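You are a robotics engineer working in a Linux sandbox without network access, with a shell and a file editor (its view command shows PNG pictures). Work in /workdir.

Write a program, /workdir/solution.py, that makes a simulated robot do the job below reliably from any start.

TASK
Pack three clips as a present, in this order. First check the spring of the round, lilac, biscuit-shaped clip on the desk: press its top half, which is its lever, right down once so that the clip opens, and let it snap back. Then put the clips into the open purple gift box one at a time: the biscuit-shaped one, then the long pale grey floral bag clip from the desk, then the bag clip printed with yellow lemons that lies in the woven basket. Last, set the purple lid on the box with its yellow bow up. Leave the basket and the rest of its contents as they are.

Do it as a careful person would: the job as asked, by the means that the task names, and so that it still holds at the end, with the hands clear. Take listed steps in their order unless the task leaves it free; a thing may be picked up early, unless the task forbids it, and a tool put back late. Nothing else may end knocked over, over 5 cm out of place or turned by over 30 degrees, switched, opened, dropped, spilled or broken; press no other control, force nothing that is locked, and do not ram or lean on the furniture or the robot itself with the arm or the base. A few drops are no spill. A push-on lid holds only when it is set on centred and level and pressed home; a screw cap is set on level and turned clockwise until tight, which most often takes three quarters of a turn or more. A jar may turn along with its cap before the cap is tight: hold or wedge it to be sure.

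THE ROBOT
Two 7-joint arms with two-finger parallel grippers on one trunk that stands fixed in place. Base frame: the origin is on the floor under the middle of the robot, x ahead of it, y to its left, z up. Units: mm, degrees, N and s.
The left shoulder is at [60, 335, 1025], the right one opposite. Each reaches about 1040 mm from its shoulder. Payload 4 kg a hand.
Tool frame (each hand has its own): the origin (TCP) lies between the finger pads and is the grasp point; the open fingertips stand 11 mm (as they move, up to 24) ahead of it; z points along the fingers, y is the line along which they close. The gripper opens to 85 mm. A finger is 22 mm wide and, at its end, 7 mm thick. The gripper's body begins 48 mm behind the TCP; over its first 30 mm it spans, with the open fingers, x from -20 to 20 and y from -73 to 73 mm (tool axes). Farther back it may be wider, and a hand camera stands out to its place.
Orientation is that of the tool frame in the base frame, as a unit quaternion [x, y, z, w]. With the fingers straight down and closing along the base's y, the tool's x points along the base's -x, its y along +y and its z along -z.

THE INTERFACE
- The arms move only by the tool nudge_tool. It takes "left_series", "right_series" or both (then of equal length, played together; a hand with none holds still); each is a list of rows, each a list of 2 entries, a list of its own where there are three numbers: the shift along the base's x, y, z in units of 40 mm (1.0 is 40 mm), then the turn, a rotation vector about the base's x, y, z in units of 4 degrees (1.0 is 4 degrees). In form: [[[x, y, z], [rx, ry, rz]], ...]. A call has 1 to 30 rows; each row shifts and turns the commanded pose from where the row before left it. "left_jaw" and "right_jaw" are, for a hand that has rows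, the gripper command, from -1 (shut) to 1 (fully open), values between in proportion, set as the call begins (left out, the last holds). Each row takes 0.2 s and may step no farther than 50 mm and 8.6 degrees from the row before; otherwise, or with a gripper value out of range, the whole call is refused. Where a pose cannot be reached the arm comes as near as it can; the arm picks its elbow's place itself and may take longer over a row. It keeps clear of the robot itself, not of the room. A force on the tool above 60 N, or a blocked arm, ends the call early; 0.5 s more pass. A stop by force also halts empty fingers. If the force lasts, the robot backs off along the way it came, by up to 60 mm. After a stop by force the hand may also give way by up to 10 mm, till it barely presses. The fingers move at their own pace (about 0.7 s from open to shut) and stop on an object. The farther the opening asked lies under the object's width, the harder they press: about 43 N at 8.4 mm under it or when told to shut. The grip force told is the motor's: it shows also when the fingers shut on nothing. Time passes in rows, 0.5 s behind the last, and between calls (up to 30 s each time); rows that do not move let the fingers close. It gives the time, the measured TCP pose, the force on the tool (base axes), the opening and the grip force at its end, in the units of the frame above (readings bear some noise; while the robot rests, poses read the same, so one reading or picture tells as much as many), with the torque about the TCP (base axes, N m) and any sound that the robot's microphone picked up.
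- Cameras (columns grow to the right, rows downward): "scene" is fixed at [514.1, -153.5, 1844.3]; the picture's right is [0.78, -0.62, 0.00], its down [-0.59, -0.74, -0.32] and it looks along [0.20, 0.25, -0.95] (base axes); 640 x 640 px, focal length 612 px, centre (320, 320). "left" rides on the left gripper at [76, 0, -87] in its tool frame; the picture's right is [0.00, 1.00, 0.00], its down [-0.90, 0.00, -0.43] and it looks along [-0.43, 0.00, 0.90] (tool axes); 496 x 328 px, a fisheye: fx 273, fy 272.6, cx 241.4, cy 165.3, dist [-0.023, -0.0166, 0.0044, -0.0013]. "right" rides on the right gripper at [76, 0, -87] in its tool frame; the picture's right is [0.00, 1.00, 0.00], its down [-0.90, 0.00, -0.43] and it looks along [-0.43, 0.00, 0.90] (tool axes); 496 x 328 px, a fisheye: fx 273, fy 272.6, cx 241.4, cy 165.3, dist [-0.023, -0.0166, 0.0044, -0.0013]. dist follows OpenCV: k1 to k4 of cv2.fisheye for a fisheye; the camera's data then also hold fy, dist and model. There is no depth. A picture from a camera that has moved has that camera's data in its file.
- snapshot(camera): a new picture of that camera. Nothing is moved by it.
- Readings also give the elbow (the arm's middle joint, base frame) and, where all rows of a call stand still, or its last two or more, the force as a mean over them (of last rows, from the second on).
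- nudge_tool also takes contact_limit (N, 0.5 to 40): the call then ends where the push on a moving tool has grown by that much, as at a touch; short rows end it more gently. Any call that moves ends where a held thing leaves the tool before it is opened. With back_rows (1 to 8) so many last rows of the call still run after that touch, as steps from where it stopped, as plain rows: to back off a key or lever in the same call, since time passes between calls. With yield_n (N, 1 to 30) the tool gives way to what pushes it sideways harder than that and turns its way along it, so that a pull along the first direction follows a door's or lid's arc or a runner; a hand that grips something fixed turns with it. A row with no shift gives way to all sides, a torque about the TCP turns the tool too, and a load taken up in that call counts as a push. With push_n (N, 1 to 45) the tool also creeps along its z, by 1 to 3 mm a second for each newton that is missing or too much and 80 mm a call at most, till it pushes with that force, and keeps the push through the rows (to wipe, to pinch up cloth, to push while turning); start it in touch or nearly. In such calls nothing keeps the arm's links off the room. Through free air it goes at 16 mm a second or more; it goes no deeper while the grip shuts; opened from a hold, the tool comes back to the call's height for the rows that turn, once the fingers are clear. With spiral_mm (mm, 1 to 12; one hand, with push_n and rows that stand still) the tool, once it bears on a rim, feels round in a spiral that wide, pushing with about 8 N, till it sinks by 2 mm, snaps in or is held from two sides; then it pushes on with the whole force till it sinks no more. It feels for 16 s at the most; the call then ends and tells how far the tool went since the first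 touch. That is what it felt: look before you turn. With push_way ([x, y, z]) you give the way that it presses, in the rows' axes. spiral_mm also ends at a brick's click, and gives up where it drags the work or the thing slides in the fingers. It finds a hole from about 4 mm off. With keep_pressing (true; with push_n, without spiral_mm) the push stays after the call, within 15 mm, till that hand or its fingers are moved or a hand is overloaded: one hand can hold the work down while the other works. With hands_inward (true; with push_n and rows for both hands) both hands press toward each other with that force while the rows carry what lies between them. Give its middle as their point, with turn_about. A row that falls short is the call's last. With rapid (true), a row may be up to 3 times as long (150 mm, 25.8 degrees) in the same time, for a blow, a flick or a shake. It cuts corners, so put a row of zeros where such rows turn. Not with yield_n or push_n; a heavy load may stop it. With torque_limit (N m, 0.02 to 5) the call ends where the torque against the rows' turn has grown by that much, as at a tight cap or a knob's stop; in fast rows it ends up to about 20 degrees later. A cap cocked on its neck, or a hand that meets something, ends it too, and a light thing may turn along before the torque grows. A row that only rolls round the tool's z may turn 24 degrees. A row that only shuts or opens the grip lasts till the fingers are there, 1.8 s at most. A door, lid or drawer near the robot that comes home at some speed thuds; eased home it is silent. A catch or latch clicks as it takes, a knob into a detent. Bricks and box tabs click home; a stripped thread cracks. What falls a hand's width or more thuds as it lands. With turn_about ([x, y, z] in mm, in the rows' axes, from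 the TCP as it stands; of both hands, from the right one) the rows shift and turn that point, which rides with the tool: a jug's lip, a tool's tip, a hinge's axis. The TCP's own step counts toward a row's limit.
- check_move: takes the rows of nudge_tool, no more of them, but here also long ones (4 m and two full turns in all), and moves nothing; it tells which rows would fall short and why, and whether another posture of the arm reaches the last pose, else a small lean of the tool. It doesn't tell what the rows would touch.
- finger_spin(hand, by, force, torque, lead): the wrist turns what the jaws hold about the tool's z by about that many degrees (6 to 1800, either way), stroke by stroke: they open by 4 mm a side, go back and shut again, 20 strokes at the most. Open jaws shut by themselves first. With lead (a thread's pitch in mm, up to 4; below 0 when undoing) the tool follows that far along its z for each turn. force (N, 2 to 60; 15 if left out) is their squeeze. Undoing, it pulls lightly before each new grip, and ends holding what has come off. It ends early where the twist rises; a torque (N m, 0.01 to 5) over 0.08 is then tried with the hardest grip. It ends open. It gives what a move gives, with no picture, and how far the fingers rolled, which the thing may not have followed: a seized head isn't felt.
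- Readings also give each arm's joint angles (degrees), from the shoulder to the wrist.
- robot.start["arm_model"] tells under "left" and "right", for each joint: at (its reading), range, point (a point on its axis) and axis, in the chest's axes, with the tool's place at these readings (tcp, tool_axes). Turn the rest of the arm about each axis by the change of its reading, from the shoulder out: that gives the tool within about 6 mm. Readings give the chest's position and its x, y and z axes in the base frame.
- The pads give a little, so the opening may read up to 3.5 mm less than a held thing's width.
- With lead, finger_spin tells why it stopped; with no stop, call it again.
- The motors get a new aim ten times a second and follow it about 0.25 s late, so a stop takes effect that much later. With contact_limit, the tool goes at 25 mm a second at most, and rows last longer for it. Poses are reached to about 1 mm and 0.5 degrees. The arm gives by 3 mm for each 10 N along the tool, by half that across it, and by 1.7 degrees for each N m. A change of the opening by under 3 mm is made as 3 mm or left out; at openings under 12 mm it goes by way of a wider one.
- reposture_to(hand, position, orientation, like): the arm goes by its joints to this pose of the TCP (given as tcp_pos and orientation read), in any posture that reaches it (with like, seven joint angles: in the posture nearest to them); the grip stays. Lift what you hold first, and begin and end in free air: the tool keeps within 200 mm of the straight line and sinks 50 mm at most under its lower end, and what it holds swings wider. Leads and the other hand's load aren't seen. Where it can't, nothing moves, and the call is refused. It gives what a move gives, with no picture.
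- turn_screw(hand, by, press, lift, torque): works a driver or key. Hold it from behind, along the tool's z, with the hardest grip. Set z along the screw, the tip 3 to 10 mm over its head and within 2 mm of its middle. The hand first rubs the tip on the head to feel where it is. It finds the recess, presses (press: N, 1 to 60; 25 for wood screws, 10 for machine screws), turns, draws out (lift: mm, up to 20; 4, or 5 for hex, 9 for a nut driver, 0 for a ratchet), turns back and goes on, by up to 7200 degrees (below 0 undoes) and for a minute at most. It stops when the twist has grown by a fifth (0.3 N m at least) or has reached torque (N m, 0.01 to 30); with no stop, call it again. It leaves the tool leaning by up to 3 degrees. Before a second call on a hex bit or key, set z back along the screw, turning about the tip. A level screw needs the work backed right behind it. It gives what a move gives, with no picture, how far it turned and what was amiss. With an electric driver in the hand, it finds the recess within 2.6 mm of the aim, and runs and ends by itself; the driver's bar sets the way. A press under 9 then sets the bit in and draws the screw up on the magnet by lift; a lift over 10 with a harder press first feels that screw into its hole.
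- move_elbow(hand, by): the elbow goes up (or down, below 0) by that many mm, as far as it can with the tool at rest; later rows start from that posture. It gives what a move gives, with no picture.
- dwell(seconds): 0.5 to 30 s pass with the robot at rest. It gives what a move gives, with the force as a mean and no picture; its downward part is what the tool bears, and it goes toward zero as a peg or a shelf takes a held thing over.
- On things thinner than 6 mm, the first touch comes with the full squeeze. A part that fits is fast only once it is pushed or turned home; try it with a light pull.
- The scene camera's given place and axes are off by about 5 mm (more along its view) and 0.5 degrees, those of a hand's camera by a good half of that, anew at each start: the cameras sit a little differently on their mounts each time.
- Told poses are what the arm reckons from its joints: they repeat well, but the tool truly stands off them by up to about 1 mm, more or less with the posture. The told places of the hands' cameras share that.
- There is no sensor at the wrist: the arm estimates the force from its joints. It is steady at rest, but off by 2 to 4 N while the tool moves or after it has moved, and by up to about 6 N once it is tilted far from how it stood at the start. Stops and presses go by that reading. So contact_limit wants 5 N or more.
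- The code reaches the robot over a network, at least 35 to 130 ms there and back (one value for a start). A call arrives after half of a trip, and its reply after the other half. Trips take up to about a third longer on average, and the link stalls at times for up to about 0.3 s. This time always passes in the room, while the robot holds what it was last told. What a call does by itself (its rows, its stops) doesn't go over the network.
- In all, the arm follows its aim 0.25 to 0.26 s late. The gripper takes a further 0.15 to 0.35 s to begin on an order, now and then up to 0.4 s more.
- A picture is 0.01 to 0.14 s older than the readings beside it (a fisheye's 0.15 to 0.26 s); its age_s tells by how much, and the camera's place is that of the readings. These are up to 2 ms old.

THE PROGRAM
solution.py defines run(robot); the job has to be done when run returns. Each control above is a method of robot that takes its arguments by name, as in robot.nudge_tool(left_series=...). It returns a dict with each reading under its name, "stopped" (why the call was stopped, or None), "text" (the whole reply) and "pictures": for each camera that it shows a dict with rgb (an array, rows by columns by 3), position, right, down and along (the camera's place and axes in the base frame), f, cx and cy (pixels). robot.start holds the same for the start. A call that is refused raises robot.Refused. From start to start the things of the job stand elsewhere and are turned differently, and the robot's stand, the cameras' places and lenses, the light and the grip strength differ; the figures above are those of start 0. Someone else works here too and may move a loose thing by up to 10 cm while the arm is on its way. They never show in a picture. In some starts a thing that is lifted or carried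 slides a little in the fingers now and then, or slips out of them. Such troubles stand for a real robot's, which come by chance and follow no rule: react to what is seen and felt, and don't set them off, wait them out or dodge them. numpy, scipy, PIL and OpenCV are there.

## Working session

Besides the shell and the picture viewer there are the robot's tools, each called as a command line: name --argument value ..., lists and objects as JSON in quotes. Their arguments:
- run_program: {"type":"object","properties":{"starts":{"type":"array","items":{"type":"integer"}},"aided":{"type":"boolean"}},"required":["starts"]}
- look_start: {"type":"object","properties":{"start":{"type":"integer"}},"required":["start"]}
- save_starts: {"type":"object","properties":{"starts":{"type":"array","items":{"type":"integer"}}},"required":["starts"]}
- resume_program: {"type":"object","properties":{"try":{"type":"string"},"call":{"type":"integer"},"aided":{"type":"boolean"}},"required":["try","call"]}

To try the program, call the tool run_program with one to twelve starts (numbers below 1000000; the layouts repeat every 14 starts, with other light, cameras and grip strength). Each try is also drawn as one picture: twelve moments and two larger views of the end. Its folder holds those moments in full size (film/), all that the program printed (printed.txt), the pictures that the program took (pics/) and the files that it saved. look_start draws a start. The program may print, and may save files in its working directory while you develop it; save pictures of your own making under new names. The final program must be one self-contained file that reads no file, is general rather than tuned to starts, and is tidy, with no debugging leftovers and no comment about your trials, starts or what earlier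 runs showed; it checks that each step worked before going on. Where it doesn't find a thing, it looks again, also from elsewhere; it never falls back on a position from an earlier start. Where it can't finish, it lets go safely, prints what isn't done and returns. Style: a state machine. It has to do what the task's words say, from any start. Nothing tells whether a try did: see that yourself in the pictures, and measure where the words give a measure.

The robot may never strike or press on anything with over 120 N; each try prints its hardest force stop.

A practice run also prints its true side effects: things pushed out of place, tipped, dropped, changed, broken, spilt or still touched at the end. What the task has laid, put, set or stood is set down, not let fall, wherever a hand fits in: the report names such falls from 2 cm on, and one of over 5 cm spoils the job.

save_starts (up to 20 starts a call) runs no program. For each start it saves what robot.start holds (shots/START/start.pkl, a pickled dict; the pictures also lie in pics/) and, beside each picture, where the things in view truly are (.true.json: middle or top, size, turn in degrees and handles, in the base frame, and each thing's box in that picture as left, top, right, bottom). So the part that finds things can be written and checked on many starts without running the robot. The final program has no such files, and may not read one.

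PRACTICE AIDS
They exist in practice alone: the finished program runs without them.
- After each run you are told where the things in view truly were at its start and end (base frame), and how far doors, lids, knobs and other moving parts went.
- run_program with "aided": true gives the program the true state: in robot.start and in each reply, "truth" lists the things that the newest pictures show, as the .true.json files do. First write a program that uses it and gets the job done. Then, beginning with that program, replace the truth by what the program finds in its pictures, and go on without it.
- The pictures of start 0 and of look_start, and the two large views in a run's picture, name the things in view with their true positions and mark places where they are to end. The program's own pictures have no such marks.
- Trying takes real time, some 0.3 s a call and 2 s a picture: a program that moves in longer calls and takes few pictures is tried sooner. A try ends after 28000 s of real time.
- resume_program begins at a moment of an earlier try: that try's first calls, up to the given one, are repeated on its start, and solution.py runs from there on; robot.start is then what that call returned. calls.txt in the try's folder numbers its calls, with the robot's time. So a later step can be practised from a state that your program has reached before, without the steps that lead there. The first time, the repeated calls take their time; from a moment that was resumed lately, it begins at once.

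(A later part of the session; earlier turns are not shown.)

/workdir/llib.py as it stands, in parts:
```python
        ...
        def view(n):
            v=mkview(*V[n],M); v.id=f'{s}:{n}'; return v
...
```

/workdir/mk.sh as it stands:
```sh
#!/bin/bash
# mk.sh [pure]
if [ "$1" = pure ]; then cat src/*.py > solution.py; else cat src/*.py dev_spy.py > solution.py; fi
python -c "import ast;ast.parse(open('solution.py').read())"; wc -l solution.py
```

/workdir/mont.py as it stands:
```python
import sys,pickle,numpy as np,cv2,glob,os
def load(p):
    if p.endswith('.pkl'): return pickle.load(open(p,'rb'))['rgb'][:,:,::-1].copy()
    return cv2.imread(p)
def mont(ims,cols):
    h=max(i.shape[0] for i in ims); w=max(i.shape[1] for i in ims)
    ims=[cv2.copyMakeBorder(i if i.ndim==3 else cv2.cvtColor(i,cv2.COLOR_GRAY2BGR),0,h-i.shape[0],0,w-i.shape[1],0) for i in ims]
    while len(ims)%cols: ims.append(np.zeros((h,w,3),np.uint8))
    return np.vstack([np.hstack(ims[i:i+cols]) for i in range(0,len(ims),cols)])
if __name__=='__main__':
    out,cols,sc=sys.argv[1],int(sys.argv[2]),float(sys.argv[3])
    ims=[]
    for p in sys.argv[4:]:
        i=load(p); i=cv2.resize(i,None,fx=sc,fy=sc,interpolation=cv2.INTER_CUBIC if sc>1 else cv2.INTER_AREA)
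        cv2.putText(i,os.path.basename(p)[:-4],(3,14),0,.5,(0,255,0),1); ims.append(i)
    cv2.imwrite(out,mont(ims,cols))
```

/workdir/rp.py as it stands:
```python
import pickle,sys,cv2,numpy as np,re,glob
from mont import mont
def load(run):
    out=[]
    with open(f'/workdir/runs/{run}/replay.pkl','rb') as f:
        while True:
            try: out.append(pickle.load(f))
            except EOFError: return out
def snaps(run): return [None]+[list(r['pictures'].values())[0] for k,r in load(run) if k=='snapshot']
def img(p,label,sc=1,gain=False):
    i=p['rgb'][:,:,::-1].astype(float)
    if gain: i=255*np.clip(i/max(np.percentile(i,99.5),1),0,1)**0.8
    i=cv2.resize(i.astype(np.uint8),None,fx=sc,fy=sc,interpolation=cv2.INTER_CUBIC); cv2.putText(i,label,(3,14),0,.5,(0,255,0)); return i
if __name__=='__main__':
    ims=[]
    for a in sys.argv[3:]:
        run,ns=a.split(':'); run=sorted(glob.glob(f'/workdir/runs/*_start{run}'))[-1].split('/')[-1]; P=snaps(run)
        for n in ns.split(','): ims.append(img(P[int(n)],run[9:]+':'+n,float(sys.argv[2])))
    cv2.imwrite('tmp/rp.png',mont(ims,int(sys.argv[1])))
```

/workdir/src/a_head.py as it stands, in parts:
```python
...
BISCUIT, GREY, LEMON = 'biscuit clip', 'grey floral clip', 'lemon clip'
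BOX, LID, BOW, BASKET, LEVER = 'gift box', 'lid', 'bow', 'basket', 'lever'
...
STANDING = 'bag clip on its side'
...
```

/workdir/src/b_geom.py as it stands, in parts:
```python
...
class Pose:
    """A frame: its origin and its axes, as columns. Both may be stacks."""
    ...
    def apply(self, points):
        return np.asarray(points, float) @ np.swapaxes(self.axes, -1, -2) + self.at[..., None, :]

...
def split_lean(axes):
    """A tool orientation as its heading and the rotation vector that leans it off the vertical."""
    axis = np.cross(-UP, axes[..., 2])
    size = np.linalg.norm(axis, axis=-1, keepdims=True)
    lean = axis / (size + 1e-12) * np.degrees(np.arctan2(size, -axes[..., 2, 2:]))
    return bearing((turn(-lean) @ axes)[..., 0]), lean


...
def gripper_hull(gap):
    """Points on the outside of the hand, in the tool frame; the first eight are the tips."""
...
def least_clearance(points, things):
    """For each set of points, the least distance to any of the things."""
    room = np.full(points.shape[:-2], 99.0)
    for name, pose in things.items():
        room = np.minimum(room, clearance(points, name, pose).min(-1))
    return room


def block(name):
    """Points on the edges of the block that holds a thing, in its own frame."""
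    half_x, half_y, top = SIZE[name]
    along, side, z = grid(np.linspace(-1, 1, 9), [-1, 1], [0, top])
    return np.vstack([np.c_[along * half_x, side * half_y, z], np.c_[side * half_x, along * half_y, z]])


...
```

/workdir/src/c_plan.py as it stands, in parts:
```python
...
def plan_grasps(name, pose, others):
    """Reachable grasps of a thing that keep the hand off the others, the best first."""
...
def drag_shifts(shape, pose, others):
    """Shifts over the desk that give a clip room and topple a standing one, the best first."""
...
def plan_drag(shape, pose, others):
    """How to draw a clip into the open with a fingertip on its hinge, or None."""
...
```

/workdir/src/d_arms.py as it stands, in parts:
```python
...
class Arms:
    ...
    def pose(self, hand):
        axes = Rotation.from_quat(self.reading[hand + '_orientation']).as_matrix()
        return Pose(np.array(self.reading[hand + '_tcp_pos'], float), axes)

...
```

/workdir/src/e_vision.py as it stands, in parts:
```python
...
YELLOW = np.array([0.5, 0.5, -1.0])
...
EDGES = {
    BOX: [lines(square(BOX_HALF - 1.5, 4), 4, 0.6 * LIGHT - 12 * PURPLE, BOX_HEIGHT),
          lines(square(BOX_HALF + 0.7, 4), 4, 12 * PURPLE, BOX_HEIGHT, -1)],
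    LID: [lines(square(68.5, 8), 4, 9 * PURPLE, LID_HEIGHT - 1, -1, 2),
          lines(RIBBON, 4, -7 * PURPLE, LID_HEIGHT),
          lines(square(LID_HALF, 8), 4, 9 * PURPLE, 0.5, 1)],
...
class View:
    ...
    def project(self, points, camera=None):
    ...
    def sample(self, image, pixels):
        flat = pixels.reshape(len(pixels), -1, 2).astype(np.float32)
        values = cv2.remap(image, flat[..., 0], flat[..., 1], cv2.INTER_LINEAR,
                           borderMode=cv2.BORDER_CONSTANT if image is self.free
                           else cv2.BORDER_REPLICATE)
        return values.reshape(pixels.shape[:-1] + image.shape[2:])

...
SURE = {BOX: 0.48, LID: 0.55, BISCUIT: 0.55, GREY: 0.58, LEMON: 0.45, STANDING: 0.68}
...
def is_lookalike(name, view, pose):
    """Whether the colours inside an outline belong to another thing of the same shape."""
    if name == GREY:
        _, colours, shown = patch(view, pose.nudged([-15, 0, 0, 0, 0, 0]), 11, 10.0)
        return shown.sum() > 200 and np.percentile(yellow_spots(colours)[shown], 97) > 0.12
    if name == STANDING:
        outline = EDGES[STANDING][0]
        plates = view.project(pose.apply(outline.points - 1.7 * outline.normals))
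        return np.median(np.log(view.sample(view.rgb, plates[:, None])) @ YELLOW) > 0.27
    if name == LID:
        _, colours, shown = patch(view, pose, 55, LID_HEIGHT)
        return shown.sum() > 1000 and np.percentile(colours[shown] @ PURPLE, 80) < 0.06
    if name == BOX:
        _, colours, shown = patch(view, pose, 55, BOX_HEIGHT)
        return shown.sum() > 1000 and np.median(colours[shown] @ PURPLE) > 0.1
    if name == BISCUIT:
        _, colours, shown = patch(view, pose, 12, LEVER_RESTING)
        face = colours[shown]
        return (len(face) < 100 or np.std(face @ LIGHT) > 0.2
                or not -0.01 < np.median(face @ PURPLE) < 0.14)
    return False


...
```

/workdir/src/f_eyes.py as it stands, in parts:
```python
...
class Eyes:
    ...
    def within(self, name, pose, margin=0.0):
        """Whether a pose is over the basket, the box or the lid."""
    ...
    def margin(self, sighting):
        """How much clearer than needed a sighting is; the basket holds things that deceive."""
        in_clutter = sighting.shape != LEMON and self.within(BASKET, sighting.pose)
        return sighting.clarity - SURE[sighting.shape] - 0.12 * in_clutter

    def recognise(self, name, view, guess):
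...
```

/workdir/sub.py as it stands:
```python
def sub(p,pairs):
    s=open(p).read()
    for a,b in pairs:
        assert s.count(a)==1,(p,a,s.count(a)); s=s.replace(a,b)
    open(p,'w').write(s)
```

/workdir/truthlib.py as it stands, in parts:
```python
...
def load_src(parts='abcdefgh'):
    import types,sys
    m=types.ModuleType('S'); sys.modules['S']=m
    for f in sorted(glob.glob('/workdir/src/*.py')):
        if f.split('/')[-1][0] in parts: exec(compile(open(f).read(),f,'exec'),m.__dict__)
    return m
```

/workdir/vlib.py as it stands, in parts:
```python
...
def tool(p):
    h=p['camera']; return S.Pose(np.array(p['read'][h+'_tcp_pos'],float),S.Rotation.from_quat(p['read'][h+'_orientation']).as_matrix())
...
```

run_program --starts '[200,204,206,207,208,209,210,211]' --aided true

```text
start 200: the program ran to its end; ended at 549 s after 278 calls; force stops 0; side effects: none; picture: runs/019_start200/film.png
truly, at the start (base frame, mm): biscuit clip lever middle [641.0, 160.0, 770.0], turned to -0.0 degrees (shut 0.0, open 16.0); gift box middle [597.0, -5.0, 808.0], turned 138.0 degrees; grey floral bag clip middle [763.0, -39.0, 765.0], turned 111.0 degrees; lemon print bag clip middle [830.0, 283.0, 775.0], turned -69.0 degrees; box lid middle [670.0, -245.0, 786.0], turned -143.0 degrees
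truly, at the end (base frame, mm): gift box middle [595.0, -7.0, 808.0], turned 139.0 degrees; box lid middle [595.0, -7.0, 857.0], turned 49.0 degrees
truly, parts that move: biscuit clip lever turns from 0 (shut) to 16 (open) degrees: -0 at the start, -0 to 16 on the way, -0 at the end; grey floral bag clip lever turns from 0 (shut) to 20 (open) degrees: -0 at the start, -0 to -0 on the way, -0 at the end; lemon print bag clip lever turns from 0 (shut) to 20 (open) degrees: -0 at the start, -0 to -0 on the way, -0 at the end; correction tape supply reel turns from 0 (shut) to 360 (open) degrees: -0 at the start, -0 to -0 on the way, -0 at the end; label maker power key slides from 0 (shut) to 2 (open) mm: -0 at the start, -0 to -0 on the way, -0 at the end; label maker print key slides from 0 (shut) to 2 (open) mm: -0 at the start, -0 to -0 on the way, -0 at the end; correction tape takeup reel turns from 0 (shut) to 360 (open) degrees: -0 at the start, -0 to -0 on the way, -0 at the end; blue pocket notebook cover turns from 0 (shut) to 175 (open) degrees: -0 at the start, -0 to -0 on the way, -0 at the end
Setback in STOW: dev drop
Setback in STOW: dev drop
Setback in STOW: dev drop
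Setback in PICK: the fingers did not close on the lemon clip steps done: 5

start 204: the program ran to its end; ended at 536 s after 271 calls; force stops 0; side effects: none; picture: runs/019_start204/film.png
truly, at the start (base frame, mm): biscuit clip lever middle [557.0, 115.0, 770.0], turned to -0.0 degrees (shut 0.0, open 16.0); gift box middle [541.0, -23.0, 808.0], turned 166.0 degrees; grey floral bag clip middle [804.0, -186.0, 765.0], turned -142.0 degrees; lemon print bag clip middle [830.0, 283.0, 775.0], turned -69.0 degrees; box lid middle [731.0, -527.0, 786.0], turned 102.0 degrees
truly, at the end (base frame, mm): gift box middle [603.0, -100.0, 808.0], turned 166.0 degrees; box lid middle [603.0, -100.0, 857.0], turned -13.0 degrees
truly, parts that move: biscuit clip lever turns from 0 (shut) to 16 (open) degrees: -0 at the start, -0 to 16 on the way, -0 at the end; grey floral bag clip lever turns from 0 (shut) to 20 (open) degrees: -0 at the start, -0 to -0 on the way, -0 at the end; top right drawer cabinet drawer slides from 0 (shut) to 315 (open) mm: 0 at the start, 0 to 0 on the way, 0 at the end; label maker power key slides from 0 (shut) to 2 (open) mm: -0 at the start, -0 to -0 on the way, -0 at the end; label maker print key slides from 0 (shut) to 2 (open) mm: -0 at the start, -0 to -0 on the way, -0 at the end; label maker space key slides from 0 (shut) to 2 (open) mm: -0 at the start, -0 to -0 on the way, -0 at the end; label maker delete key slides from 0 (shut) to 2 (open) mm: -0 at the start, -0 to -0 on the way, -0 at the end; label maker letter Z key slides from 0 (shut) to 2 (open) mm: -0 at the start, -0 to -0 on the way, -0 at the end
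Setback in CALIBRATE: the gift box has been moved
Setback in STOW: dev drop
Setback in STOW: dev drop
Setback in STOW: dev drop steps done: 5

start 206: the program ran to its end; ended at 460 s after 227 calls; force stops 0; side effects: none; picture: runs/019_start206/film.png
truly, at the start (base frame, mm): biscuit clip lever middle [715.0, 64.0, 770.0], turned to -0.0 degrees (shut 0.0, open 16.0); biscuit shaped clip middle [714.0, 64.0, 764.0], turned -77.0 degrees; gift box middle [661.0, -145.0, 808.0], turned 97.0 degrees; grey floral bag clip middle [803.0, -176.0, 765.0], turned -60.0 degrees; lemon print bag clip middle [880.0, 283.0, 775.0], turned -69.0 degrees; box lid middle [635.0, -462.0, 786.0], turned 49.0 degrees
truly, at the end (base frame, mm): biscuit clip lever middle [683.0, -163.0, 766.0], turned to -0.0 degrees (shut 0.0, open 16.0); biscuit shaped clip middle [682.0, -162.0, 773.0], turned 44.0 degrees; gift box middle [661.0, -145.0, 808.0], turned 97.0 degrees; grey floral bag clip middle [639.0, -162.0, 772.0], turned -13.0 degrees; lemon print bag clip middle [835.0, 255.0, 778.0], turned -178.0 degrees; box lid middle [635.0, -462.0, 786.0], turned 49.0 degrees; grey floral bag clip lever middle [639.0, -161.0, 765.0], turned to -0.0 degrees (shut 0.0, open 20.0)
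truly, parts that move: biscuit clip lever turns from 0 (shut) to 16 (open) degrees: -0 at the start, -0 to 16 on the way, -0 at the end; grey floral bag clip lever turns from 0 (shut) to 20 (open) degrees: -0 at the start, -0 to -0 on the way, -0 at the end; label maker power key slides from 0 (shut) to 2 (open) mm: -0 at the start, -0 to -0 on the way, -0 at the end; top right drawer cabinet drawer slides from 0 (shut) to 315 (open) mm: 0 at the start, 0 to 0 on the way, 0 at the end; label maker print key slides from 0 (shut) to 2 (open) mm: -0 at the start, -0 to -0 on the way, -0 at the end; label maker space key slides from 0 (shut) to 2 (open) mm: -0 at the start, -0 to -0 on the way, -0 at the end; label maker delete key slides from 0 (shut) to 2 (open) mm: -0 at the start, -0 to -0 on the way, -0 at the end; embosser lever turns from -22 (shut) to 2 (open) degrees: -22 at the start, -22 to -22 on the way, -22 at the end
Setback in STOW: dev drop
Setback in STOW: dev drop
Setback in STOW: dev drop
Setback in DRAG: no hand can get at the lemon clip
Setback in DRAG: no hand can get at the lemon clip
Setback in DRAG: no hand can get at the lemon clip
Not done: put the lemon clip in the box
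Not done: set the lid on the box steps done: 3

start 207: the program ran to its end; ended at 535 s after 266 calls; force stops 0; side effects: none; picture: runs/019_start207/film.png
truly, at the start (base frame, mm): biscuit clip lever middle [685.0, 73.0, 770.0], turned to -0.0 degrees (shut 0.0, open 16.0); biscuit shaped clip middle [686.0, 73.0, 764.0], turned 104.0 degrees; gift box middle [578.0, -40.0, 808.0], turned 89.0 degrees; grey floral bag clip middle [762.0, -146.0, 765.0], turned -160.0 degrees; lemon print bag clip middle [830.0, 283.0, 775.0], turned -69.0 degrees; box lid middle [759.0, -377.0, 786.0], turned 11.0 degrees
truly, at the end (base frame, mm): gift box middle [578.0, -40.0, 808.0], turned 89.0 degrees; box lid middle [579.0, -40.0, 857.0], turned -2.0 degrees
truly, parts that move: biscuit clip lever turns from 0 (shut) to 16 (open) degrees: -0 at the start, -0 to 16 on the way, -0 at the end; grey floral bag clip lever turns from 0 (shut) to 20 (open) degrees: -0 at the start, -0 to -0 on the way, -0 at the end; lemon print bag clip lever turns from 0 (shut) to 20 (open) degrees: -0 at the start, -0 to -0 on the way, -0 at the end; label maker power key slides from 0 (shut) to 2 (open) mm: -0 at the start, -0 to -0 on the way, -0 at the end; correction tape supply reel turns from 0 (shut) to 360 (open) degrees: -0 at the start, -0 to -0 on the way, -0 at the end; label maker print key slides from 0 (shut) to 2 (open) mm: -0 at the start, -0 to -0 on the way, -0 at the end; label maker space key slides from 0 (shut) to 2 (open) mm: -0 at the start, -0 to -0 on the way, -0 at the end; label maker letter Z key slides from 0 (shut) to 2 (open) mm: -0 at the start, -0 to -0 on the way, -0 at the end
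Setback in PRESS: the biscuit clip is no longer where it was
Setback in STOW: dev drop
Setback in STOW: dev drop
Setback in STOW: dev drop
Setback in PICK: the fingers did not close on the lemon clip steps done: 5

start 208: the program ran to its end; ended at 371 s after 202 calls; force stops 0; side effects: none; picture: runs/019_start208/film.png
truly, at the start (base frame, mm): biscuit clip lever middle [733.0, -20.0, 770.0], turned to -0.0 degrees (shut 0.0, open 16.0); biscuit shaped clip middle [734.0, -19.0, 764.0], turned 128.0 degrees; gift box middle [600.0, -64.0, 808.0], turned -123.0 degrees; grey floral bag clip middle [785.0, -194.0, 765.0], turned 64.0 degrees; lemon print bag clip middle [880.0, 283.0, 775.0], turned -69.0 degrees; box lid middle [766.0, -425.0, 786.0], turned 160.0 degrees
truly, at the end (base frame, mm): biscuit shaped clip middle [619.0, -60.0, 773.0], turned 94.0 degrees; gift box middle [599.0, -63.0, 808.0], turned -123.0 degrees; grey floral bag clip middle [582.0, -81.0, 769.0], turned -165.0 degrees; lemon print bag clip middle [612.0, -63.0, 781.0], turned 12.0 degrees; box lid middle [599.0, -64.0, 857.0], turned -123.0 degrees
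truly, parts that move: biscuit clip lever turns from 0 (shut) to 16 (open) degrees: -0 at the start, -0 to 16 on the way, -0 at the end; grey floral bag clip lever turns from 0 (shut) to 20 (open) degrees: -0 at the start, -0 to -0 on the way, -0 at the end; label maker power key slides from 0 (shut) to 2 (open) mm: -0 at the start, -0 to -0 on the way, -0 at the end; lemon print bag clip lever turns from 0 (shut) to 20 (open) degrees: -0 at the start, -0 to -0 on the way, -0 at the end; crystal pen top turns from 0 (shut) to 180 (open) degrees: -0 at the start, -0 to -0 on the way, -0 at the end; label maker print key slides from 0 (shut) to 2 (open) mm: -0 at the start, -0 to -0 on the way, -0 at the end; label maker space key slides from 0 (shut) to 2 (open) mm: -0 at the start, -0 to -0 on the way, -0 at the end; label maker delete key slides from 0 (shut) to 2 (open) mm: -0 at the start, -0 to -0 on the way, -0 at the end
Setback in STOW: dev drop
Setback in STOW: dev drop
Setback in STOW: dev drop
Setback in CAP: what the right hand held has slipped out steps done: 5

start 209: the program ran to its end; ended at 478 s after 241 calls; force stops 0; side effects: none; picture: runs/019_start209/film.png
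truly, at the start (base frame, mm): biscuit clip lever middle [480.0, 102.0, 770.0], turned to -0.0 degrees (shut 0.0, open 16.0); biscuit shaped clip middle [480.0, 103.0, 764.0], turned 166.0 degrees; gift box middle [504.0, -31.0, 808.0], turned -65.0 degrees; grey floral bag clip middle [735.0, -217.0, 765.0], turned 38.0 degrees; lemon print bag clip middle [780.0, 233.0, 775.0], turned -69.0 degrees; box lid middle [500.0, -275.0, 786.0], turned 39.0 degrees
truly, at the end (base frame, mm): gift box middle [504.0, -31.0, 808.0], turned -65.0 degrees; box lid middle [504.0, -31.0, 857.0], turned 24.0 degrees; floral pocket mirror middle [741.0, 355.0, 765.0], turned -130.0 degrees
truly, parts that move: biscuit clip lever turns from 0 (shut) to 16 (open) degrees: -0 at the start, -0 to 16 on the way, -0 at the end; grey floral bag clip lever turns from 0 (shut) to 20 (open) degrees: -0 at the start, -0 to 5.8 on the way, -0 at the end; lemon print bag clip lever turns from 0 (shut) to 20 (open) degrees: -0 at the start, -0 to -0 on the way, -0 at the end; correction tape supply reel turns from 0 (shut) to 360 (open) degrees: -0 at the start, -0 to -0 on the way, 0 at the end; label maker power key slides from 0 (shut) to 2 (open) mm: -0 at the start, -0 to -0 on the way, -0 at the end; label maker print key slides from 0 (shut) to 2 (open) mm: -0 at the start, -0 to -0 on the way, -0 at the end; label maker space key slides from 0 (shut) to 2 (open) mm: -0 at the start, -0 to -0 on the way, -0 at the end; label maker delete key slides from 0 (shut) to 2 (open) mm: -0 at the start, -0 to -0 on the way, -0 at the end
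Setback in STOW: dev drop
Setback in STOW: what the right hand held has slipped out
Setback in STOW: dev drop steps done: 5

start 210: the program ran to its end; ended at 372 s after 194 calls; force stops 0; side effects: none; picture: runs/019_start210/film.png
truly, at the start (base frame, mm): biscuit clip lever middle [608.0, 132.0, 770.0], turned to -0.0 degrees (shut 0.0, open 16.0); biscuit shaped clip middle [609.0, 132.0, 764.0], turned 114.0 degrees; gift box middle [681.0, -85.0, 808.0], turned 3.0 degrees; grey floral bag clip middle [889.0, -149.0, 765.0], turned 102.0 degrees; lemon print bag clip middle [880.0, 333.0, 775.0], turned -69.0 degrees; box lid middle [667.0, -306.0, 786.0], turned -77.0 degrees
truly, at the end (base frame, mm): gift box middle [681.0, -85.0, 808.0], turned 3.0 degrees; box lid middle [681.0, -86.0, 857.0], turned -177.0 degrees
truly, parts that move: biscuit clip lever turns from 0 (shut) to 16 (open) degrees: -0 at the start, -0 to 16 on the way, -0 at the end; grey floral bag clip lever turns from 0 (shut) to 20 (open) degrees: -0 at the start, -0 to -0 on the way, -0 at the end; label maker power key slides from 0 (shut) to 2 (open) mm: -0 at the start, -0 to -0 on the way, -0 at the end; label maker print key slides from 0 (shut) to 2 (open) mm: -0 at the start, -0 to -0 on the way, -0 at the end; top right drawer cabinet drawer slides from 0 (shut) to 315 (open) mm: 0 at the start, 0 to 0 on the way, 0 at the end; label maker space key slides from 0 (shut) to 2 (open) mm: -0 at the start, -0 to -0 on the way, -0 at the end; label maker delete key slides from 0 (shut) to 2 (open) mm: -0 at the start, -0 to -0 on the way, -0 at the end; embosser lever turns from -22 (shut) to 2 (open) degrees: -22 at the start, -22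 to -22 on the way, -22 at the end
Setback in STOW: dev drop
Setback in STOW: dev drop
Setback in STOW: dev drop steps done: 5

start 211: the program ran to its end; ended at 860 s after 402 calls; force stops 0; side effects: none; picture: runs/019_start211/film.png
truly, at the start (base frame, mm): biscuit clip lever middle [618.0, 125.0, 770.0], turned to -0.0 degrees (shut 0.0, open 16.0); gift box middle [495.0, 35.0, 808.0], turned -7.0 degrees; grey floral bag clip middle [776.0, -86.0, 765.0], turned -163.0 degrees; lemon print bag clip middle [780.0, 333.0, 775.0], turned -69.0 degrees; box lid middle [571.0, -292.0, 786.0], turned -166.0 degrees
truly, at the end (base frame, mm): biscuit shaped clip middle [477.0, 20.0, 773.0], turned -9.0 degrees; gift box middle [495.0, 35.0, 808.0], turned -7.0 degrees; lemon print bag clip middle [733.0, 152.0, 776.0], turned 138.0 degrees; box lid middle [571.0, -292.0, 786.0], turned -166.0 degrees; floral pocket mirror middle [741.0, 455.0, 765.0], turned -130.0 degrees
truly, parts that move: biscuit clip lever turns from 0 (shut) to 16 (open) degrees: -0 at the start, -0 to 16 on the way, -0 at the end; grey floral bag clip lever turns from 0 (shut) to 20 (open) degrees: -0 at the start, -0 to -0 on the way, -0 at the end; lemon print bag clip lever turns from 0 (shut) to 20 (open) degrees: -0 at the start, -0 to -0 on the way, -0 at the end; correction tape supply reel turns from 0 (shut) to 360 (open) degrees: -0 at the start, -0 to -0 on the way, -0 at the end; label maker power key slides from 0 (shut) to 2 (open) mm: -0 at the start, -0 to -0 on the way, -0 at the end; label maker space key slides from 0 (shut) to 2 (open) mm: -0 at the start, -0 to -0 on the way, -0 at the end; label maker print key slides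 from 0 (shut) to 2 (open) mm: -0 at the start, -0 to -0 on the way, -0 at the end; label maker letter V key slides from 0 (shut) to 2 (open) mm: -0 at the start, -0 to -0 on the way, -0 at the end
Setback in STOW: dev drop
Setback in STOW: dev drop
Setback in STOW: dev drop
Setback in FIND: the lemon clip is nowhere to be seen
Setback in FIND: the lemon clip is nowhere to be seen
Setback in PICK: the fingers did not close on the lemon clip
Setback in PICK: the fingers did not close on the lemon clip
Setback in FIND: the lemon clip is nowhere to be seen
Not done: put the lemon clip in the box
Not done: set the lid on the box steps done: 3
```

```bash
cd /workdir; for s in 206 211; do echo == $s; grep -A400 "DROP lemon" runs/019_start$s/log.txt | grep -v "^    [0-9]" | cut -c1-120 | awk '/snap/{printf "%s:",$2;next} /find/{sub(/ +find /," ");sub(/bag clip on its side/,"S");sub(/grey floral clip/,"G");sub(/lemon clip/,"L");printf "%s%s",$0,($1=="S"?"\n":"");next}{print}' | head -48; done
```

```text
== 206
DROP lemon clip [840. 190. 925.] tilt 49
Setback in STOW: dev drop
RECOVER ['lemon clip']
CHECK ['lemon clip']
78: gift box (660.4 -145.6 760.1 y7.5 t0.0) d0.1 0.90/1.00FIND ['lemon clip']
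79: L (828.0 256.0 769.0 y69.7 t0.0) d44.6 0.26/1.00 G (835.3 254.5 769.0 y91.9 t0.0) d42.1 0.93/1.00 S (880.8 188.6 769.0 y-15.2 t0.0) d49.1 0.55/1.00
80: L (835.7 254.1 769.0 y92.3 t0.0) d0.5 0.30/1.00 G (835.3 254.1 769.0 y91.7 t0.0) d0.4 0.91/1.00 S (874.2 193.2 769.0 y-15.5 t0.0) d72.6 0.56/1.00
      fit measure_basket basket (1004.8 233.0 759.9 y0.5 t0.1) d2.7 0.46/0.67
PICK ['lemon clip']
DRAG ['lemon clip']
Setback in DRAG: no hand can get at the lemon clip
RECOVER ['lemon clip']
FIND ['lemon clip']
81: L (835.6 254.8 769.0 y92.1 t0.0) d0.7 0.29/1.00 G (835.2 254.7 769.0 y91.5 t0.0) d0.6 0.90/1.00 S (880.8 192.5 769.0 y-15.2 t0.0) d76.5 0.60/1.00
      fit measure_basket basket (1004.7 233.5 759.8 y0.1 t0.1) d0.6 0.47/0.67
PICK ['lemon clip']
DRAG ['lemon clip']
Setback in DRAG: no hand can get at the lemon clip
RECOVER ['lemon clip']
FIND ['lemon clip']
82: L (835.9 254.4 769.0 y91.9 t0.0) d0.7 0.29/1.00 G (835.5 254.5 769.0 y91.5 t0.0) d0.4 0.90/1.00 S (874.6 193.5 769.0 y-15.4 t0.0) d72.8 0.59/1.00
      fit measure_basket basket (1004.9 233.1 759.8 y-0.2 t0.1) d0.5 0.47/0.68
PICK ['lemon clip']
DRAG ['lemon clip']
Setback in DRAG: no hand can get at the lemon clip
RETREAT ['lemon clip']
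Not done: put the lemon clip in the box
Not done: set the lid on the box
== 211
DROP lemon clip [626. 167. 925.] tilt 25
Setback in STOW: dev drop
RECOVER ['lemon clip']
CHECK ['lemon clip']
42: gift box (496.1 34.1 759.9 y82.5 t0.0) d1.4 0.77/0.98FIND ['lemon clip']
43: L (621.7 161.6 760.0 y20.5 t0.0) d1.9 0.06/1.00 G (711.1 139.4 760.0 y85.6 t0.0) d92.3 0.20/0.86 S (626.9 162.3 760.0 y25.2 t0.0) d6.3 0.00/1.00
44:45: L (897.0 454.1 769.0 y-129.2 t0.0) d0.9 0.14/1.00 G (814.6 463.9 769.0 y-130.6 t0.0) d82.7 0.45/1.00 S (991.1 421.7 769.0 y-59.3 t0.0) d100.0 0.54/1.00
46: L (957.6 207.6 769.0 y88.4 t0.0) d91.0 0.29/1.00 G (846.7 284.0 768.9 y-6.2 t0.0) d47.5 0.55/1.00 S (857.6 294.8 769.0 y4.6 t0.0) d42.2 0.65/1.00
47: L (846.8 284.0 769.0 y-6.9 t0.0) d0.1 0.26/1.00 G (846.5 284.2 768.9 y-6.5 t0.0) d0.3 0.54/1.00 S (850.3 295.9 769.0 y3.2 t0.0) d12.4 0.65/1.00
48: L (874.4 280.2 769.0 y172.6 t0.0) d1.8 0.21/1.00 G (846.3 284.3 768.9 y-5.7 t0.0) d28.7 0.54/1.00 S (854.1 295.2 769.0 y3.7 t0.0) d26.3 0.64/1.00
49: L (737.1 169.9 760.0 y-53.0 t0.0) d84.5 0.20/0.96 G (715.6 344.8 760.0 y-99.9 t0.0) d143.3 0.51/1.00 S (734.3 153.7 760.0 y132.2 t0.0) d91.3 0.89/1.00
50: L (803.9 279.8 760.0 y-172.1 t0.0) d144.0 0.26/1.00 G (778.5 233.2 760.0 y-15.4 t0.0) d91.0 0.52/1.00 S (789.0 240.3 760.0 y-0.2 t0.0) d102.5 0.57/1.00
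51: L (383.5 140.2 760.0 y8.7 t0.0) d127.1 0.17/1.00 G (401.7 157.0 760.0 y-90.6 t0.0) d109.7 0.40/1.00 S (417.6 196.1 760.0 y93.5 t0.0) d107.0 0.37/0.80
52: L (409.0 197.5 760.0 y-75.1 t0.0) d128.3 0.14/0.98 G (403.1 302.4 760.0 y88.5 t0.0) d141.4 0.36/0.73 S (420.0 254.8 760.0 y93.6 t0.0) d111.0 0.37/1.00
53: L (605.1 19.0 760.0 y-1.1 t0.0) d0.6 0.06/1.00 G (734.5 155.2 760.0 y148.7 t0.0) d187.4 0.67/0.43 S (662.5 -108.5 760.0 y83.0 t0.0) d140.4 0.21/1.00
54: L (738.3 156.1 760.0 y149.9 t0.0) d3.9 0.17/1.00 G (778.5 232.9 760.0 y-14.7 t0.0) d89.3 0.53/1.00 S (787.5 240.1 760.0 y-0.4 t0.0) d100.1 0.57/1.00
55: L (530.0 0.0 760.0 y0.0 t0.0) d0.0 0.00/0.00 G (401.3 -88.2 760.0 y82.8 t0.0) d156.0 0.32/0.57 S (620.5 -112.6 760.0 y98.4 t0.0) d144.4 0.27/1.00
56: L (747.6 158.7 760.0 y137.2 t0.0) d102.9 0.22/1.00 G (783.2 171.8 760.0 y144.3 t0.0) d109.6 0.44/1.00 S (732.6 153.5 760.0 y132.3 t0.0) d104.4 0.90/0.93
57: L (817.5 284.5 760.0 y167.7 t0.0) d156.1 0.25/0.95 G (779.5 232.5 760.0 y-15.5 t0.0) d91.9 0.51/1.00 S (785.2 240.0 760.0 y0.1 t0.0) d101.2 0.58/1.00
58: L (800.3 239.6 769.0 y-3.3 t0.0) d0.5 0.19/1.00 G (845.5 283.6 768.9 y-8.0 t0.0) d63.0 0.52/1.00 S (800.6 242.6 769.0 y-178.2 t0.0) d2.6 0.67/1.00
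59: L (779.0 125.9 760.0 y-44.9 t0.0) d127.6 0.16/1.00 G (890.0 125.2 760.0 y-3.2 t0.0) d154.2 0.46/0.74 S (762.1 124.0 760.0 y132.4 t0.0) d129.7 0.35/1.00
60: L (751.2 445.5 760.0 y-88.2 t0.0) d80.4 0.19/1.00 G (705.2 269.1 760.0 y-105.1 t0.0) d134.1 0.44/1.00 S (684.5 400.8 760.0 y-3.1 t0.0) d0.9 0.00/1.00
61: L (288.2 70.0 760.0 y-2.1 t0.0) d101.2 0.17/1.00 G (261.7 72.9 760.0 y-0.6 t0.0) d127.7 0.41/1.00 S (412.1 -4.7 760.0 y83.7 t0.0) d58.8 0.62/0.64
62: L (313.6 31.5 760.0 y-8.2 t0.0) d104.9 0.18/1.00 G (315.4 30.3 760.0 y-9.1 t0.0) d102.8 0.35/1.00 S (308.1 -33.6 760.0 y-162.3 t0.0) d107.9 0.39/1.00
63: L (367.5 -21.8 760.0 y-13.5 t0.0) d126.0 0.17/1.00 G (400.7 -90.1 760.0 y91.8 t0.0) d82.4 0.40/1.00 S (413.9 -99.0 760.0 y-94.8 t0.0) d71.9 0.41/1.00
64: L (551.2 -285.2 790.0 y68.7 t0.0) d49.9 0.19/1.00 G (415.8 -274.3 790.0 y-89.3 t0.0) d119.2 0.36/1.00 S (510.7 -276.9 790.0 y-69.8 t0.0) d41.6 0.44/1.00
65: L (811.2 -311.9 760.0 y153.4 t0.0) d72.7 0.35/0.36 G (815.3 -313.9 760.0 y-30.7 t0.0) d75.5 0.53/0.59 S (893.1 -338.0 760.0 y-85.6 t0.0) d135.2 0.44/1.00
66: L (814.1 -316.6 760.0 y-32.8 t0.0) d2.9 0.15/0.92 G (814.9 -316.7 760.0 y-32.0 t0.0) d2.8 0.40/0.91 S (894.6 -344.6 760.0 y-85.1 t0.0) d85.0 0.47/1.00
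67: L (402.5 -483.2 760.0 y88.1 t0.0) d127.6 0.15/0.91 G (554.7 -345.1 760.0 y10.3 t0.0) d137.1 0.37/0.85 S (419.3 -462.3 760.0 y-93.8 t0.0) d112.1 0.33/0.95
68: L (883.5 -378.3 760.0 y95.9 t0.0) d131.6 0.12/1.00 G (877.8 -560.6 760.0 y-0.6 t0.0) d112.0 0.33/0.91 S (893.2 -388.4 760.0 y-85.9 t0.0) d130.7 0.46/0.91
Setback in FIND: the lemon clip is nowhere to be seen
RECOVER ['lemon clip']
CHECK ['lemon clip']
69: gift box (496.0 34.4 760.1 y82.5 t0.0) d0.4 0.75/1.00FIND ['lemon clip']
70: L (620.9 159.2 760.0 y27.5 t0.0) d0.7 0.06/1.00 G (737.8 290.2 760.0 y128.8 t0.0) d175.0 0.50/0.59 S (619.9 159.7 760.0 y20.7 t0.0) d1.3 0.00/1.00
71:72: L (897.0 454.1 769.0 y-129.3 t0.0) d0.9 0.13/1.00 G (1007.1 490.5 769.0 y173.6 t0.0) d115.8 0.60/0.89 S (971.0 461.2 769.0 y-41.1 t0.0) d74.3 0.50/1.00
73: L (1128.8 598.1 760.0 y-81.8 t0.0) d162.4 0.24/1.00 G (1053.8 465.1 760.0 y-28.3 t0.0) d53.1 0.54/1.00 S (1057.6 607.1 760.0 y62.5 t0.0) d127.1 0.49/1.00
74: L (893.8 269.4 769.0 y3.4 t0.0) d2.2 0.20/1.00 G (847.0 284.0 768.9 y-6.2 t0.0) d47.3 0.55/1.00 S (858.2 294.8 769.0 y4.6 t0.0) d41.6 0.64/1.00
75: L (846.8 283.9 768.9 y-6.4 t0.0) d0.2 0.26/1.00 G (846.6 283.9 768.9 y-6.6 t0.0) d0.4 0.54/1.00 S (851.3 295.6 769.0 y3.9 t0.0) d12.5 0.64/1.00
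76: L (874.3 280.0 769.0 y172.4 t0.0) d1.5 0.22/1.00 G (848.8 283.5 768.9 y-6.5 t0.0) d26.1 0.54/1.00 S (822.0 225.6 769.0 y177.3 t0.0) d74.4 0.70/1.00
77: L (824.5 227.6 769.0 y179.2 t0.0) d3.2 0.20/1.00 G (866.2 282.1 769.0 y-5.0 t0.0) d71.8 0.55/1.00 S (849.9 289.7 769.0 y2.8 t0.0) d69.9 0.61/1.00
78: L (865.7 281.8 769.0 y-4.1 t0.0) d0.6 0.22/1.00 G (867.3 282.6 769.0 y-3.3 t0.0) d1.1 0.00/1.00 S (853.5 295.7 769.0 y4.8 t0.0) d18.6 0.63/1.00
79: L (737.2 169.8 760.0 y-49.1 t0.0) d84.6 0.20/0.95 G (714.3 344.3 760.0 y-100.7 t0.0) d142.4 0.49/1.00 S (733.4 153.6 760.0 y132.0 t0.0) d90.7 0.91/1.00
80: L (816.5 285.1 760.0 y163.9 t0.0) d155.6 0.24/0.97 G (778.6 233.1 760.0 y-15.6 t0.0) d91.4 0.51/1.00 S (733.8 153.1 760.0 y132.1 t0.0) d0.6 0.00/1.00
81: L (382.4 140.7 760.0 y8.9 t0.0) d128.0 0.17/1.00 G (383.2 140.3 760.0 y6.9 t0.0) d127.2 0.41/1.00 S (391.6 79.0 760.0 y19.6 t0.0) d135.1 0.47/0.59
82: L (402.5 306.0 760.0 y88.3 t0.0) d143.5 0.14/0.75 G (403.1 303.7 760.0 y88.6 t0.0) d142.0 0.37/0.70 S (420.0 260.1 760.0 y93.0 t0.0) d111.8 0.35/1.00
83: L (606.8 19.4 760.0 y-1.5 t0.0) d1.8 0.06/1.00 G (734.9 155.1 760.0 y148.2 t0.0) d187.3 0.61/0.44 S (692.1 -39.3 760.0 y100.7 t0.0) d105.3 0.28/0.94
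84: L (821.4 287.2 760.0 y2.9 t0.0) d157.9 0.25/0.87 G (778.2 232.7 760.0 y-14.9 t0.0) d88.9 0.52/1.00 S (787.4 284.2 760.0 y-13.5 t0.0) d139.4 0.55/1.00
```

```bash
cd /workdir && python rp.py 2 1.2 206:80 211:49,50,43
```

```text
(no output)
```

View /workdir/tmp/rp.png

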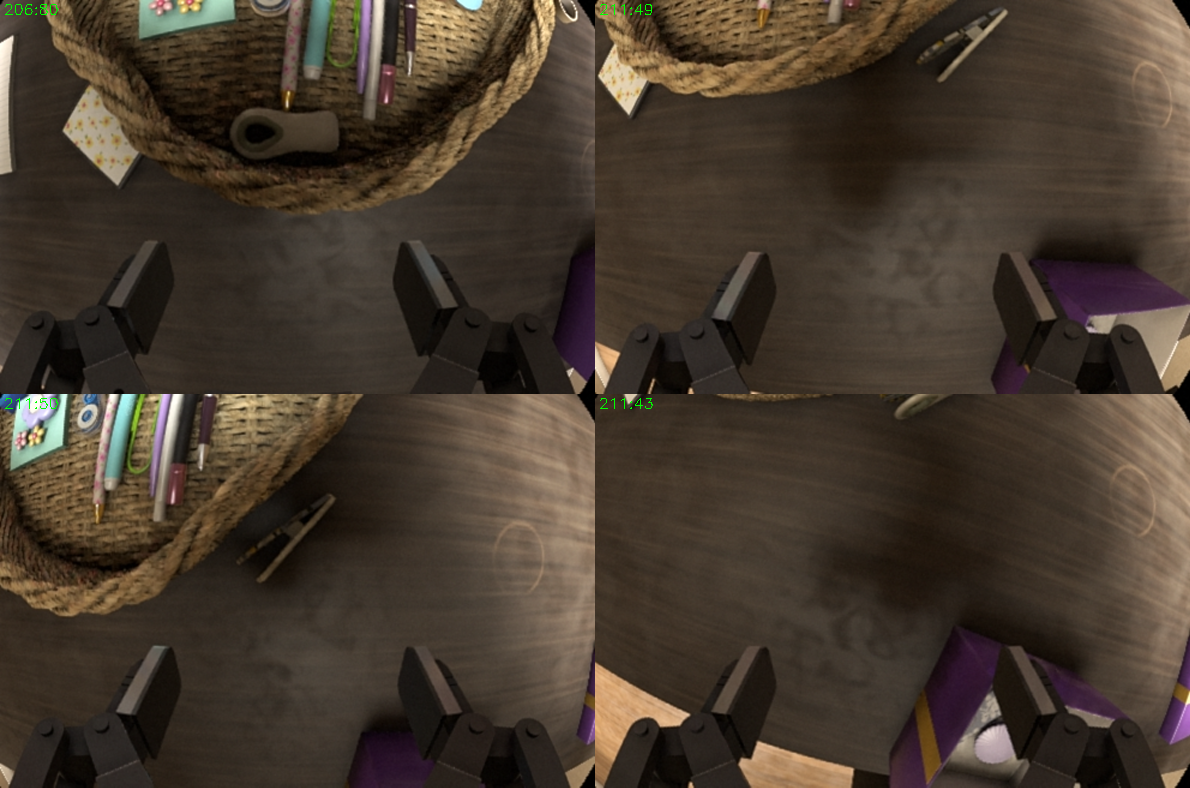

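```bash
cd /workdir && cat > tmp/e.py <<'E'
from sub import sub
sub('src/e_vision.py',[("""    if name == STANDING:
        outline = EDGES[STANDING][0]
        plates = view.project(pose.apply(outline.points - 1.7 * outline.normals))
        return np.median(np.log(view.sample(view.rgb, plates[:, None])) @ YELLOW) > 0.27
""","")])
sub('src/f_eyes.py',[("""the basket holds things that deceive.\"\"\"
        in_clutter = sighting.shape != LEMON and self.within(BASKET, sighting.pose)
        return sighting.clarity - SURE[sighting.shape] - 0.12 * in_clutter
""","""the basket's braid and contents deceive.\"\"\"
        by_basket = self.within(BASKET, sighting.pose, 45 if sighting.shape == STANDING else 0)
        return sighting.clarity - SURE[sighting.shape] - 0.1 * (by_basket and sighting.shape != LEMON)
""")])
E
PYTHONPATH=. python tmp/e.py
cat > t_dr.py <<'E'
from truthlib import load_src
import numpy as np
S=load_src('abc'); np.set_printoptions(precision=1,suppress=True)
P=S.Pose.flat
def show(p,O):
    g=S.plan_grasps(S.LEMON,p,O); d=S.plan_drag(S.GREY,p,O)
    s='grasps %d'%len(g)
    if d:
        hd,l=S.split_lean(d.tool.axes); s+=f' drag {d.hand} h{hd:.0f} lean {l} shift {d.shift} room {S.least_clearance(d.tool.apply(S.gripper_hull(0))[None],O)}'
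    print(p.at,round(p.yaw),s,'start',S.least_clearance(p.apply(S.block(S.GREY))[None],O),len(S.drag_shifts(S.GREY,p,O)))
O={S.BASKET:P(1004.8,233,760,0),S.BOX:P(660,-145,760,7)}
if __name__=='__main__':
  for y in (91,60,120,-90):
    for dx in (0,8,16,24): show(P(835.3+dx,254,769,y),O)
E
python t_dr.py
```

```text
[835.3 254.  769. ] 91 grasps 0 start [-18.3] 72
[843.3 254.  769. ] 91 grasps 0 start [-11.] 33
[851.3 254.  769. ] 91 grasps 0 drag left h-13 lean [-14.5 -16.9   0. ] shift [ 21.7 -12.5   0. ] room [7.] start [-3.5] 33
[859.3 254.  769. ] 91 grasps 0 drag left h0 lean [  0. -20.   0.] shift [ 21.7 -12.5   0. ] room [7.5] start [4.] 32
[835.3 254.  769. ] 60 grasps 0 start [-17.5] 72
[843.3 254.  769. ] 60 grasps 0 start [-16.1] 57
[851.3 254.  769. ] 60 grasps 0 drag left h-13 lean [-14.5 -16.9   0. ] shift [24.1  6.5  0. ] room [2.6] start [-8.1] 36
[859.3 254.  769. ] 60 grasps 0 drag left h0 lean [  0. -20.   0.] shift [24.1  6.5  0. ] room [7.3] start [-0.1] 35
[835.3 254.  769. ] 120 grasps 0 start [-18.1] 72
[843.3 254.  769. ] 120 grasps 0 drag left h-13 lean [-14.5 -16.9   0. ] shift [ 21.7 -12.5   0. ] room [1.8] start [-17.6] 72
[851.3 254.  769. ] 120 grasps 0 drag left h-13 lean [-14.5 -16.9   0. ] shift [ 21.7 -12.5   0. ] room [6.3] start [-14.5] 36
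[859.3 254.  769. ] 120 grasps 0 drag left h0 lean [  0. -20.   0.] shift [ 21.7 -12.5   0. ] room [9.9] start [-6.7] 36
[835.3 254.  769. ] -90 grasps 0 start [-18.] 72
[843.3 254.  769. ] -90 grasps 0 start [-10.5] 33
[851.3 254.  769. ] -90 grasps 0 drag left h-2 lean [  9.6 -20.1   0. ] shift [ 21.7 -12.5   0. ] room [5.6] start [-3.] 32
[859.3 254.  769. ] -90 grasps 0 drag left h-15 lean [ -5.2 -19.3   0. ] shift [ 21.7 -12.5   0. ] room [8.9] start [4.5] 32
```

```bash
cd /workdir && for s in 211 200 207; do echo == $s; grep -B22 -m1 "did not close" runs/019_start$s/log.txt | cut -c1-150 | grep -v "snap\|n1[0-9] "; done
```

```text
== 211
    621.6 r n9 [748.6, -240.6, 896.6] h0 l15 F[-0.7, 0.1, 1.6] g84.7/0.1 q[60, -7, 56, -4]  
      find lemon clip (811.5 -312.3 760.0 y153.2 t0.0) d73.2 0.33/0.37
      find grey floral clip (815.4 -314.3 760.0 y-30.7 t0.0) d75.9 0.54/0.59
      find bag clip on its side (893.4 -338.6 760.0 y-85.6 t0.0) d135.8 0.45/1.00
    625.2 r n5 [764.0, -315.1, 897.2] h0 l15 F[-0.1, -1.5, -0.3] g84.7/0.1 q[58, -8, 58, 3]  
      find lemon clip (813.8 -316.8 760.0 y-33.3 t0.0) d2.9 0.24/0.52
      find grey floral clip (814.6 -316.8 760.0 y-32.7 t0.0) d2.7 0.62/0.60
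      find bag clip on its side (820.7 -313.0 760.0 y-34.6 t0.0) d5.4 0.42/0.78
PICK ['lemon clip']
      grasp right [ 827.7 -325.3  786.7] rel 0 lean [  0. -10.   0.] gap 44.0 cost 0.5
    631.8 r n7 [827.2, -325.1, 914.4] h-33 l13 F[-1.3, 0.0, -1.1] g44.8/0.0 q[17, -10, 84, -33]  
      find grey floral clip (815.9 -316.9 760.0 y-34.2 t0.0) d1.4 0.66/0.48
    636.9 r n4 [828.9, -325.7, 816.3] h-34 l11 F[-0.9, -1.4, 1.0] g44.8/0.2 q[19, -10, 78, -35] CL 
      find grey floral clip (816.2 -318.9 760.0 y-33.6 t0.0) d2.1 0.56/0.51
    638.3 r n2 [829.2, -326.9, 816.7] h-34 l10 F[0.9, -1.4, 0.8] g44.8/0.1 q[13, -10, 82, -35]  
    639.2 r n2 [828.9, -327.3, 816.8] h-33 l10 F[-0.2, 0.6, 0.8] g44.8/0.0 q[12, -10, 83, -34]  
    641.1 r n2 [829.7, -327.9, 786.8] h-33 l10 F[0.7, -1.3, 0.2] g44.8/0.0 q[15, -10, 79, -34] CL 
    643.3 r n6 [829.6, -327.9, 786.8] h-33 l10 F[0.8, -1.3, 0.3] g25.8/0.1 q[15, -10, 79, -34]  
Setback in PICK: the fingers did not close on the lemon clip
== 200
      find grey floral clip (953.3 226.8 769.0 y165.7 t0.0) d114.5 0.50/1.00
      find bag clip on its side (981.4 145.9 769.0 y-17.5 t0.0) d73.2 0.56/1.00
      find lemon clip (816.5 224.1 760.0 y-118.3 t0.0) d120.8 0.28/0.59
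      find grey floral clip (618.8 93.0 760.0 y-58.2 t0.0) d117.0 0.93/0.63
      find bag clip on its side (714.3 164.2 760.0 y0.8 t0.0) d3.0 0.00/1.00
    290.7 l n6 [567.1, 92.6, 896.7] h0 l15 F[-1.6, 0.5, -0.3] g85.1/0.0 q[92, -2, 42, -26]  
      find lemon clip (619.2 93.5 760.0 y-58.4 t0.0) d0.7 0.19/0.93
      find grey floral clip (619.3 93.5 760.0 y-58.2 t0.0) d0.7 0.91/0.91
      find bag clip on its side (620.1 90.5 760.0 y-55.9 t0.0) d2.8 0.30/0.96
PICK ['lemon clip']
      grasp left [604.8 118.7 787.8] rel 169 lean [-0. 15.  0.] gap 38.65 cost 17.6
      find grey floral clip (618.3 93.1 760.0 y-58.8 t0.0) d1.1 0.92/0.84
    304.5 l n4 [604.6, 118.1, 818.0] h110 l15 F[-1.1, -0.7, 0.7] g38.5/0.0 q[87, -43, 50, -94] CL 
      find grey floral clip (618.7 92.4 760.1 y-58.3 t0.0) d0.8 0.85/0.65
    307.0 l n2 [603.6, 118.2, 788.3] h111 l15 F[-3.4, -1.5, 0.0] g38.5/0.1 q[88, -47, 46, -91] CL 
    309.4 l n6 [604.8, 117.9, 791.0] h111 l15 F[-3.8, -0.8, 4.0] g19.1/0.0 q[88, -47, 46, -91]  
Setback in PICK: the fingers did not close on the lemon clip
== 207
FIND ['lemon clip']
    277.2 l n8 [675.3, 143.3, 895.8] h-0 l15 F[-1.2, 0.0, 2.8] g85.3/0.0 q[74, 1, 50, -19]  
      find lemon clip (793.0 215.0 760.0 y-37.2 t0.0) d97.7 0.21/1.00
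      find grey floral clip (779.0 53.0 760.0 y114.4 t0.0) d103.9 0.90/1.00
      find bag clip on its side (726.3 141.8 760.0 y3.8 t0.0) d1.3 0.00/1.00
    281.1 l n6 [728.3, 52.5, 895.8] h-0 l15 F[0.4, -0.1, 2.2] g85.3/0.0 q[48, 1, 63, -25]  
      find lemon clip (779.4 53.5 760.0 y114.8 t0.0) d0.7 0.19/1.00
      find grey floral clip (778.9 53.8 760.0 y113.9 t0.0) d0.8 0.91/1.00
      find bag clip on its side (817.1 177.9 760.0 y-176.7 t0.0) d130.6 0.61/1.00
      fit measure_basket basket (958.6 221.8 760.0 y-0.4 t0.0) d7.9 0.24/0.32
PICK ['lemon clip']
      grasp left [767.4  67.6 791.2] rel -21 lean [-12. -10.   0.] gap 47.3 cost 20.2
      find grey floral clip (778.8 54.0 760.0 y114.2 t0.0) d0.2 0.91/1.00
    294.5 l n4 [766.4, 68.1, 821.5] h94 l16 F[0.5, 0.9, 3.1] g47.2/0.1 q[19, -8, 81, -117] CL 
      find grey floral clip (778.6 54.5 760.1 y114.3 t0.0) d0.5 0.85/1.00
    297.0 l n2 [767.3, 68.0, 791.9] h93 l16 F[0.3, 1.7, 2.4] g47.2/0.0 q[22, -8, 77, -117] CL 
    303.6 l n6 [768.6, 67.5, 796.1] h93 l16 F[-1.8, 1.0, 5.9] g27.7/2.5 q[22, -8, 77, -117]  
Setback in PICK: the fingers did not close on the lemon clip
```

```bash
cd /workdir && ./mk.sh pure && awk 'length>100{print FILENAME": "FNR": "length}' src/*.py; python - <<'E'
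import ast,re,collections
src=open('solution.py').read(); t=ast.parse(src)
names=collections.Counter(re.findall(r'[A-Za-z_][A-Za-z_0-9]*',src))
defs=set()
for n in ast.walk(t):
    if isinstance(n,(ast.FunctionDef,ast.ClassDef)): defs.add(n.name)
    elif isinstance(n,ast.Name) and isinstance(n.ctx,ast.Store): defs.add(n.id)
    elif isinstance(n,ast.alias): defs.add(n.asname or n.name)
    elif isinstance(n,ast.Attribute) and isinstance(n.ctx,ast.Store): defs.add(n.attr)
print([d for d in defs if names[d]<2])
for f in ast.walk(t):
    if isinstance(f,ast.FunctionDef):
        st={n.id for n in ast.walk(f) if isinstance(n,ast.Name) and isinstance(n.ctx,ast.Store)}|{a.arg for a in f.args.args}
        ld={n.id for n in ast.walk(f) if isinstance(n,ast.Name) and isinstance(n.ctx,ast.Load)}
        u=st-ld-{'_','self'}
        if u: print(f.name,u)
E
```

```text
1707 solution.py
src/a_head.py: 30: 103
src/b_geom.py: 234: 104
src/c_plan.py: 39: 101
src/c_plan.py: 236: 102
src/e_vision.py: 82: 101
src/e_vision.py: 112: 102
src/e_vision.py: 150: 102
src/e_vision.py: 229: 102
src/e_vision.py: 254: 102
src/e_vision.py: 266: 101
src/e_vision.py: 270: 101
src/f_eyes.py: 116: 102
src/f_eyes.py: 177: 101
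src/f_eyes.py: 206: 102
src/f_eyes.py: 238: 103
src/g_job.py: 21: 105
src/g_job.py: 276: 101
['__matmul__', 'cap', '__getitem__', 'retreat', 'recover', 'stow', 'check', 'pick']
```

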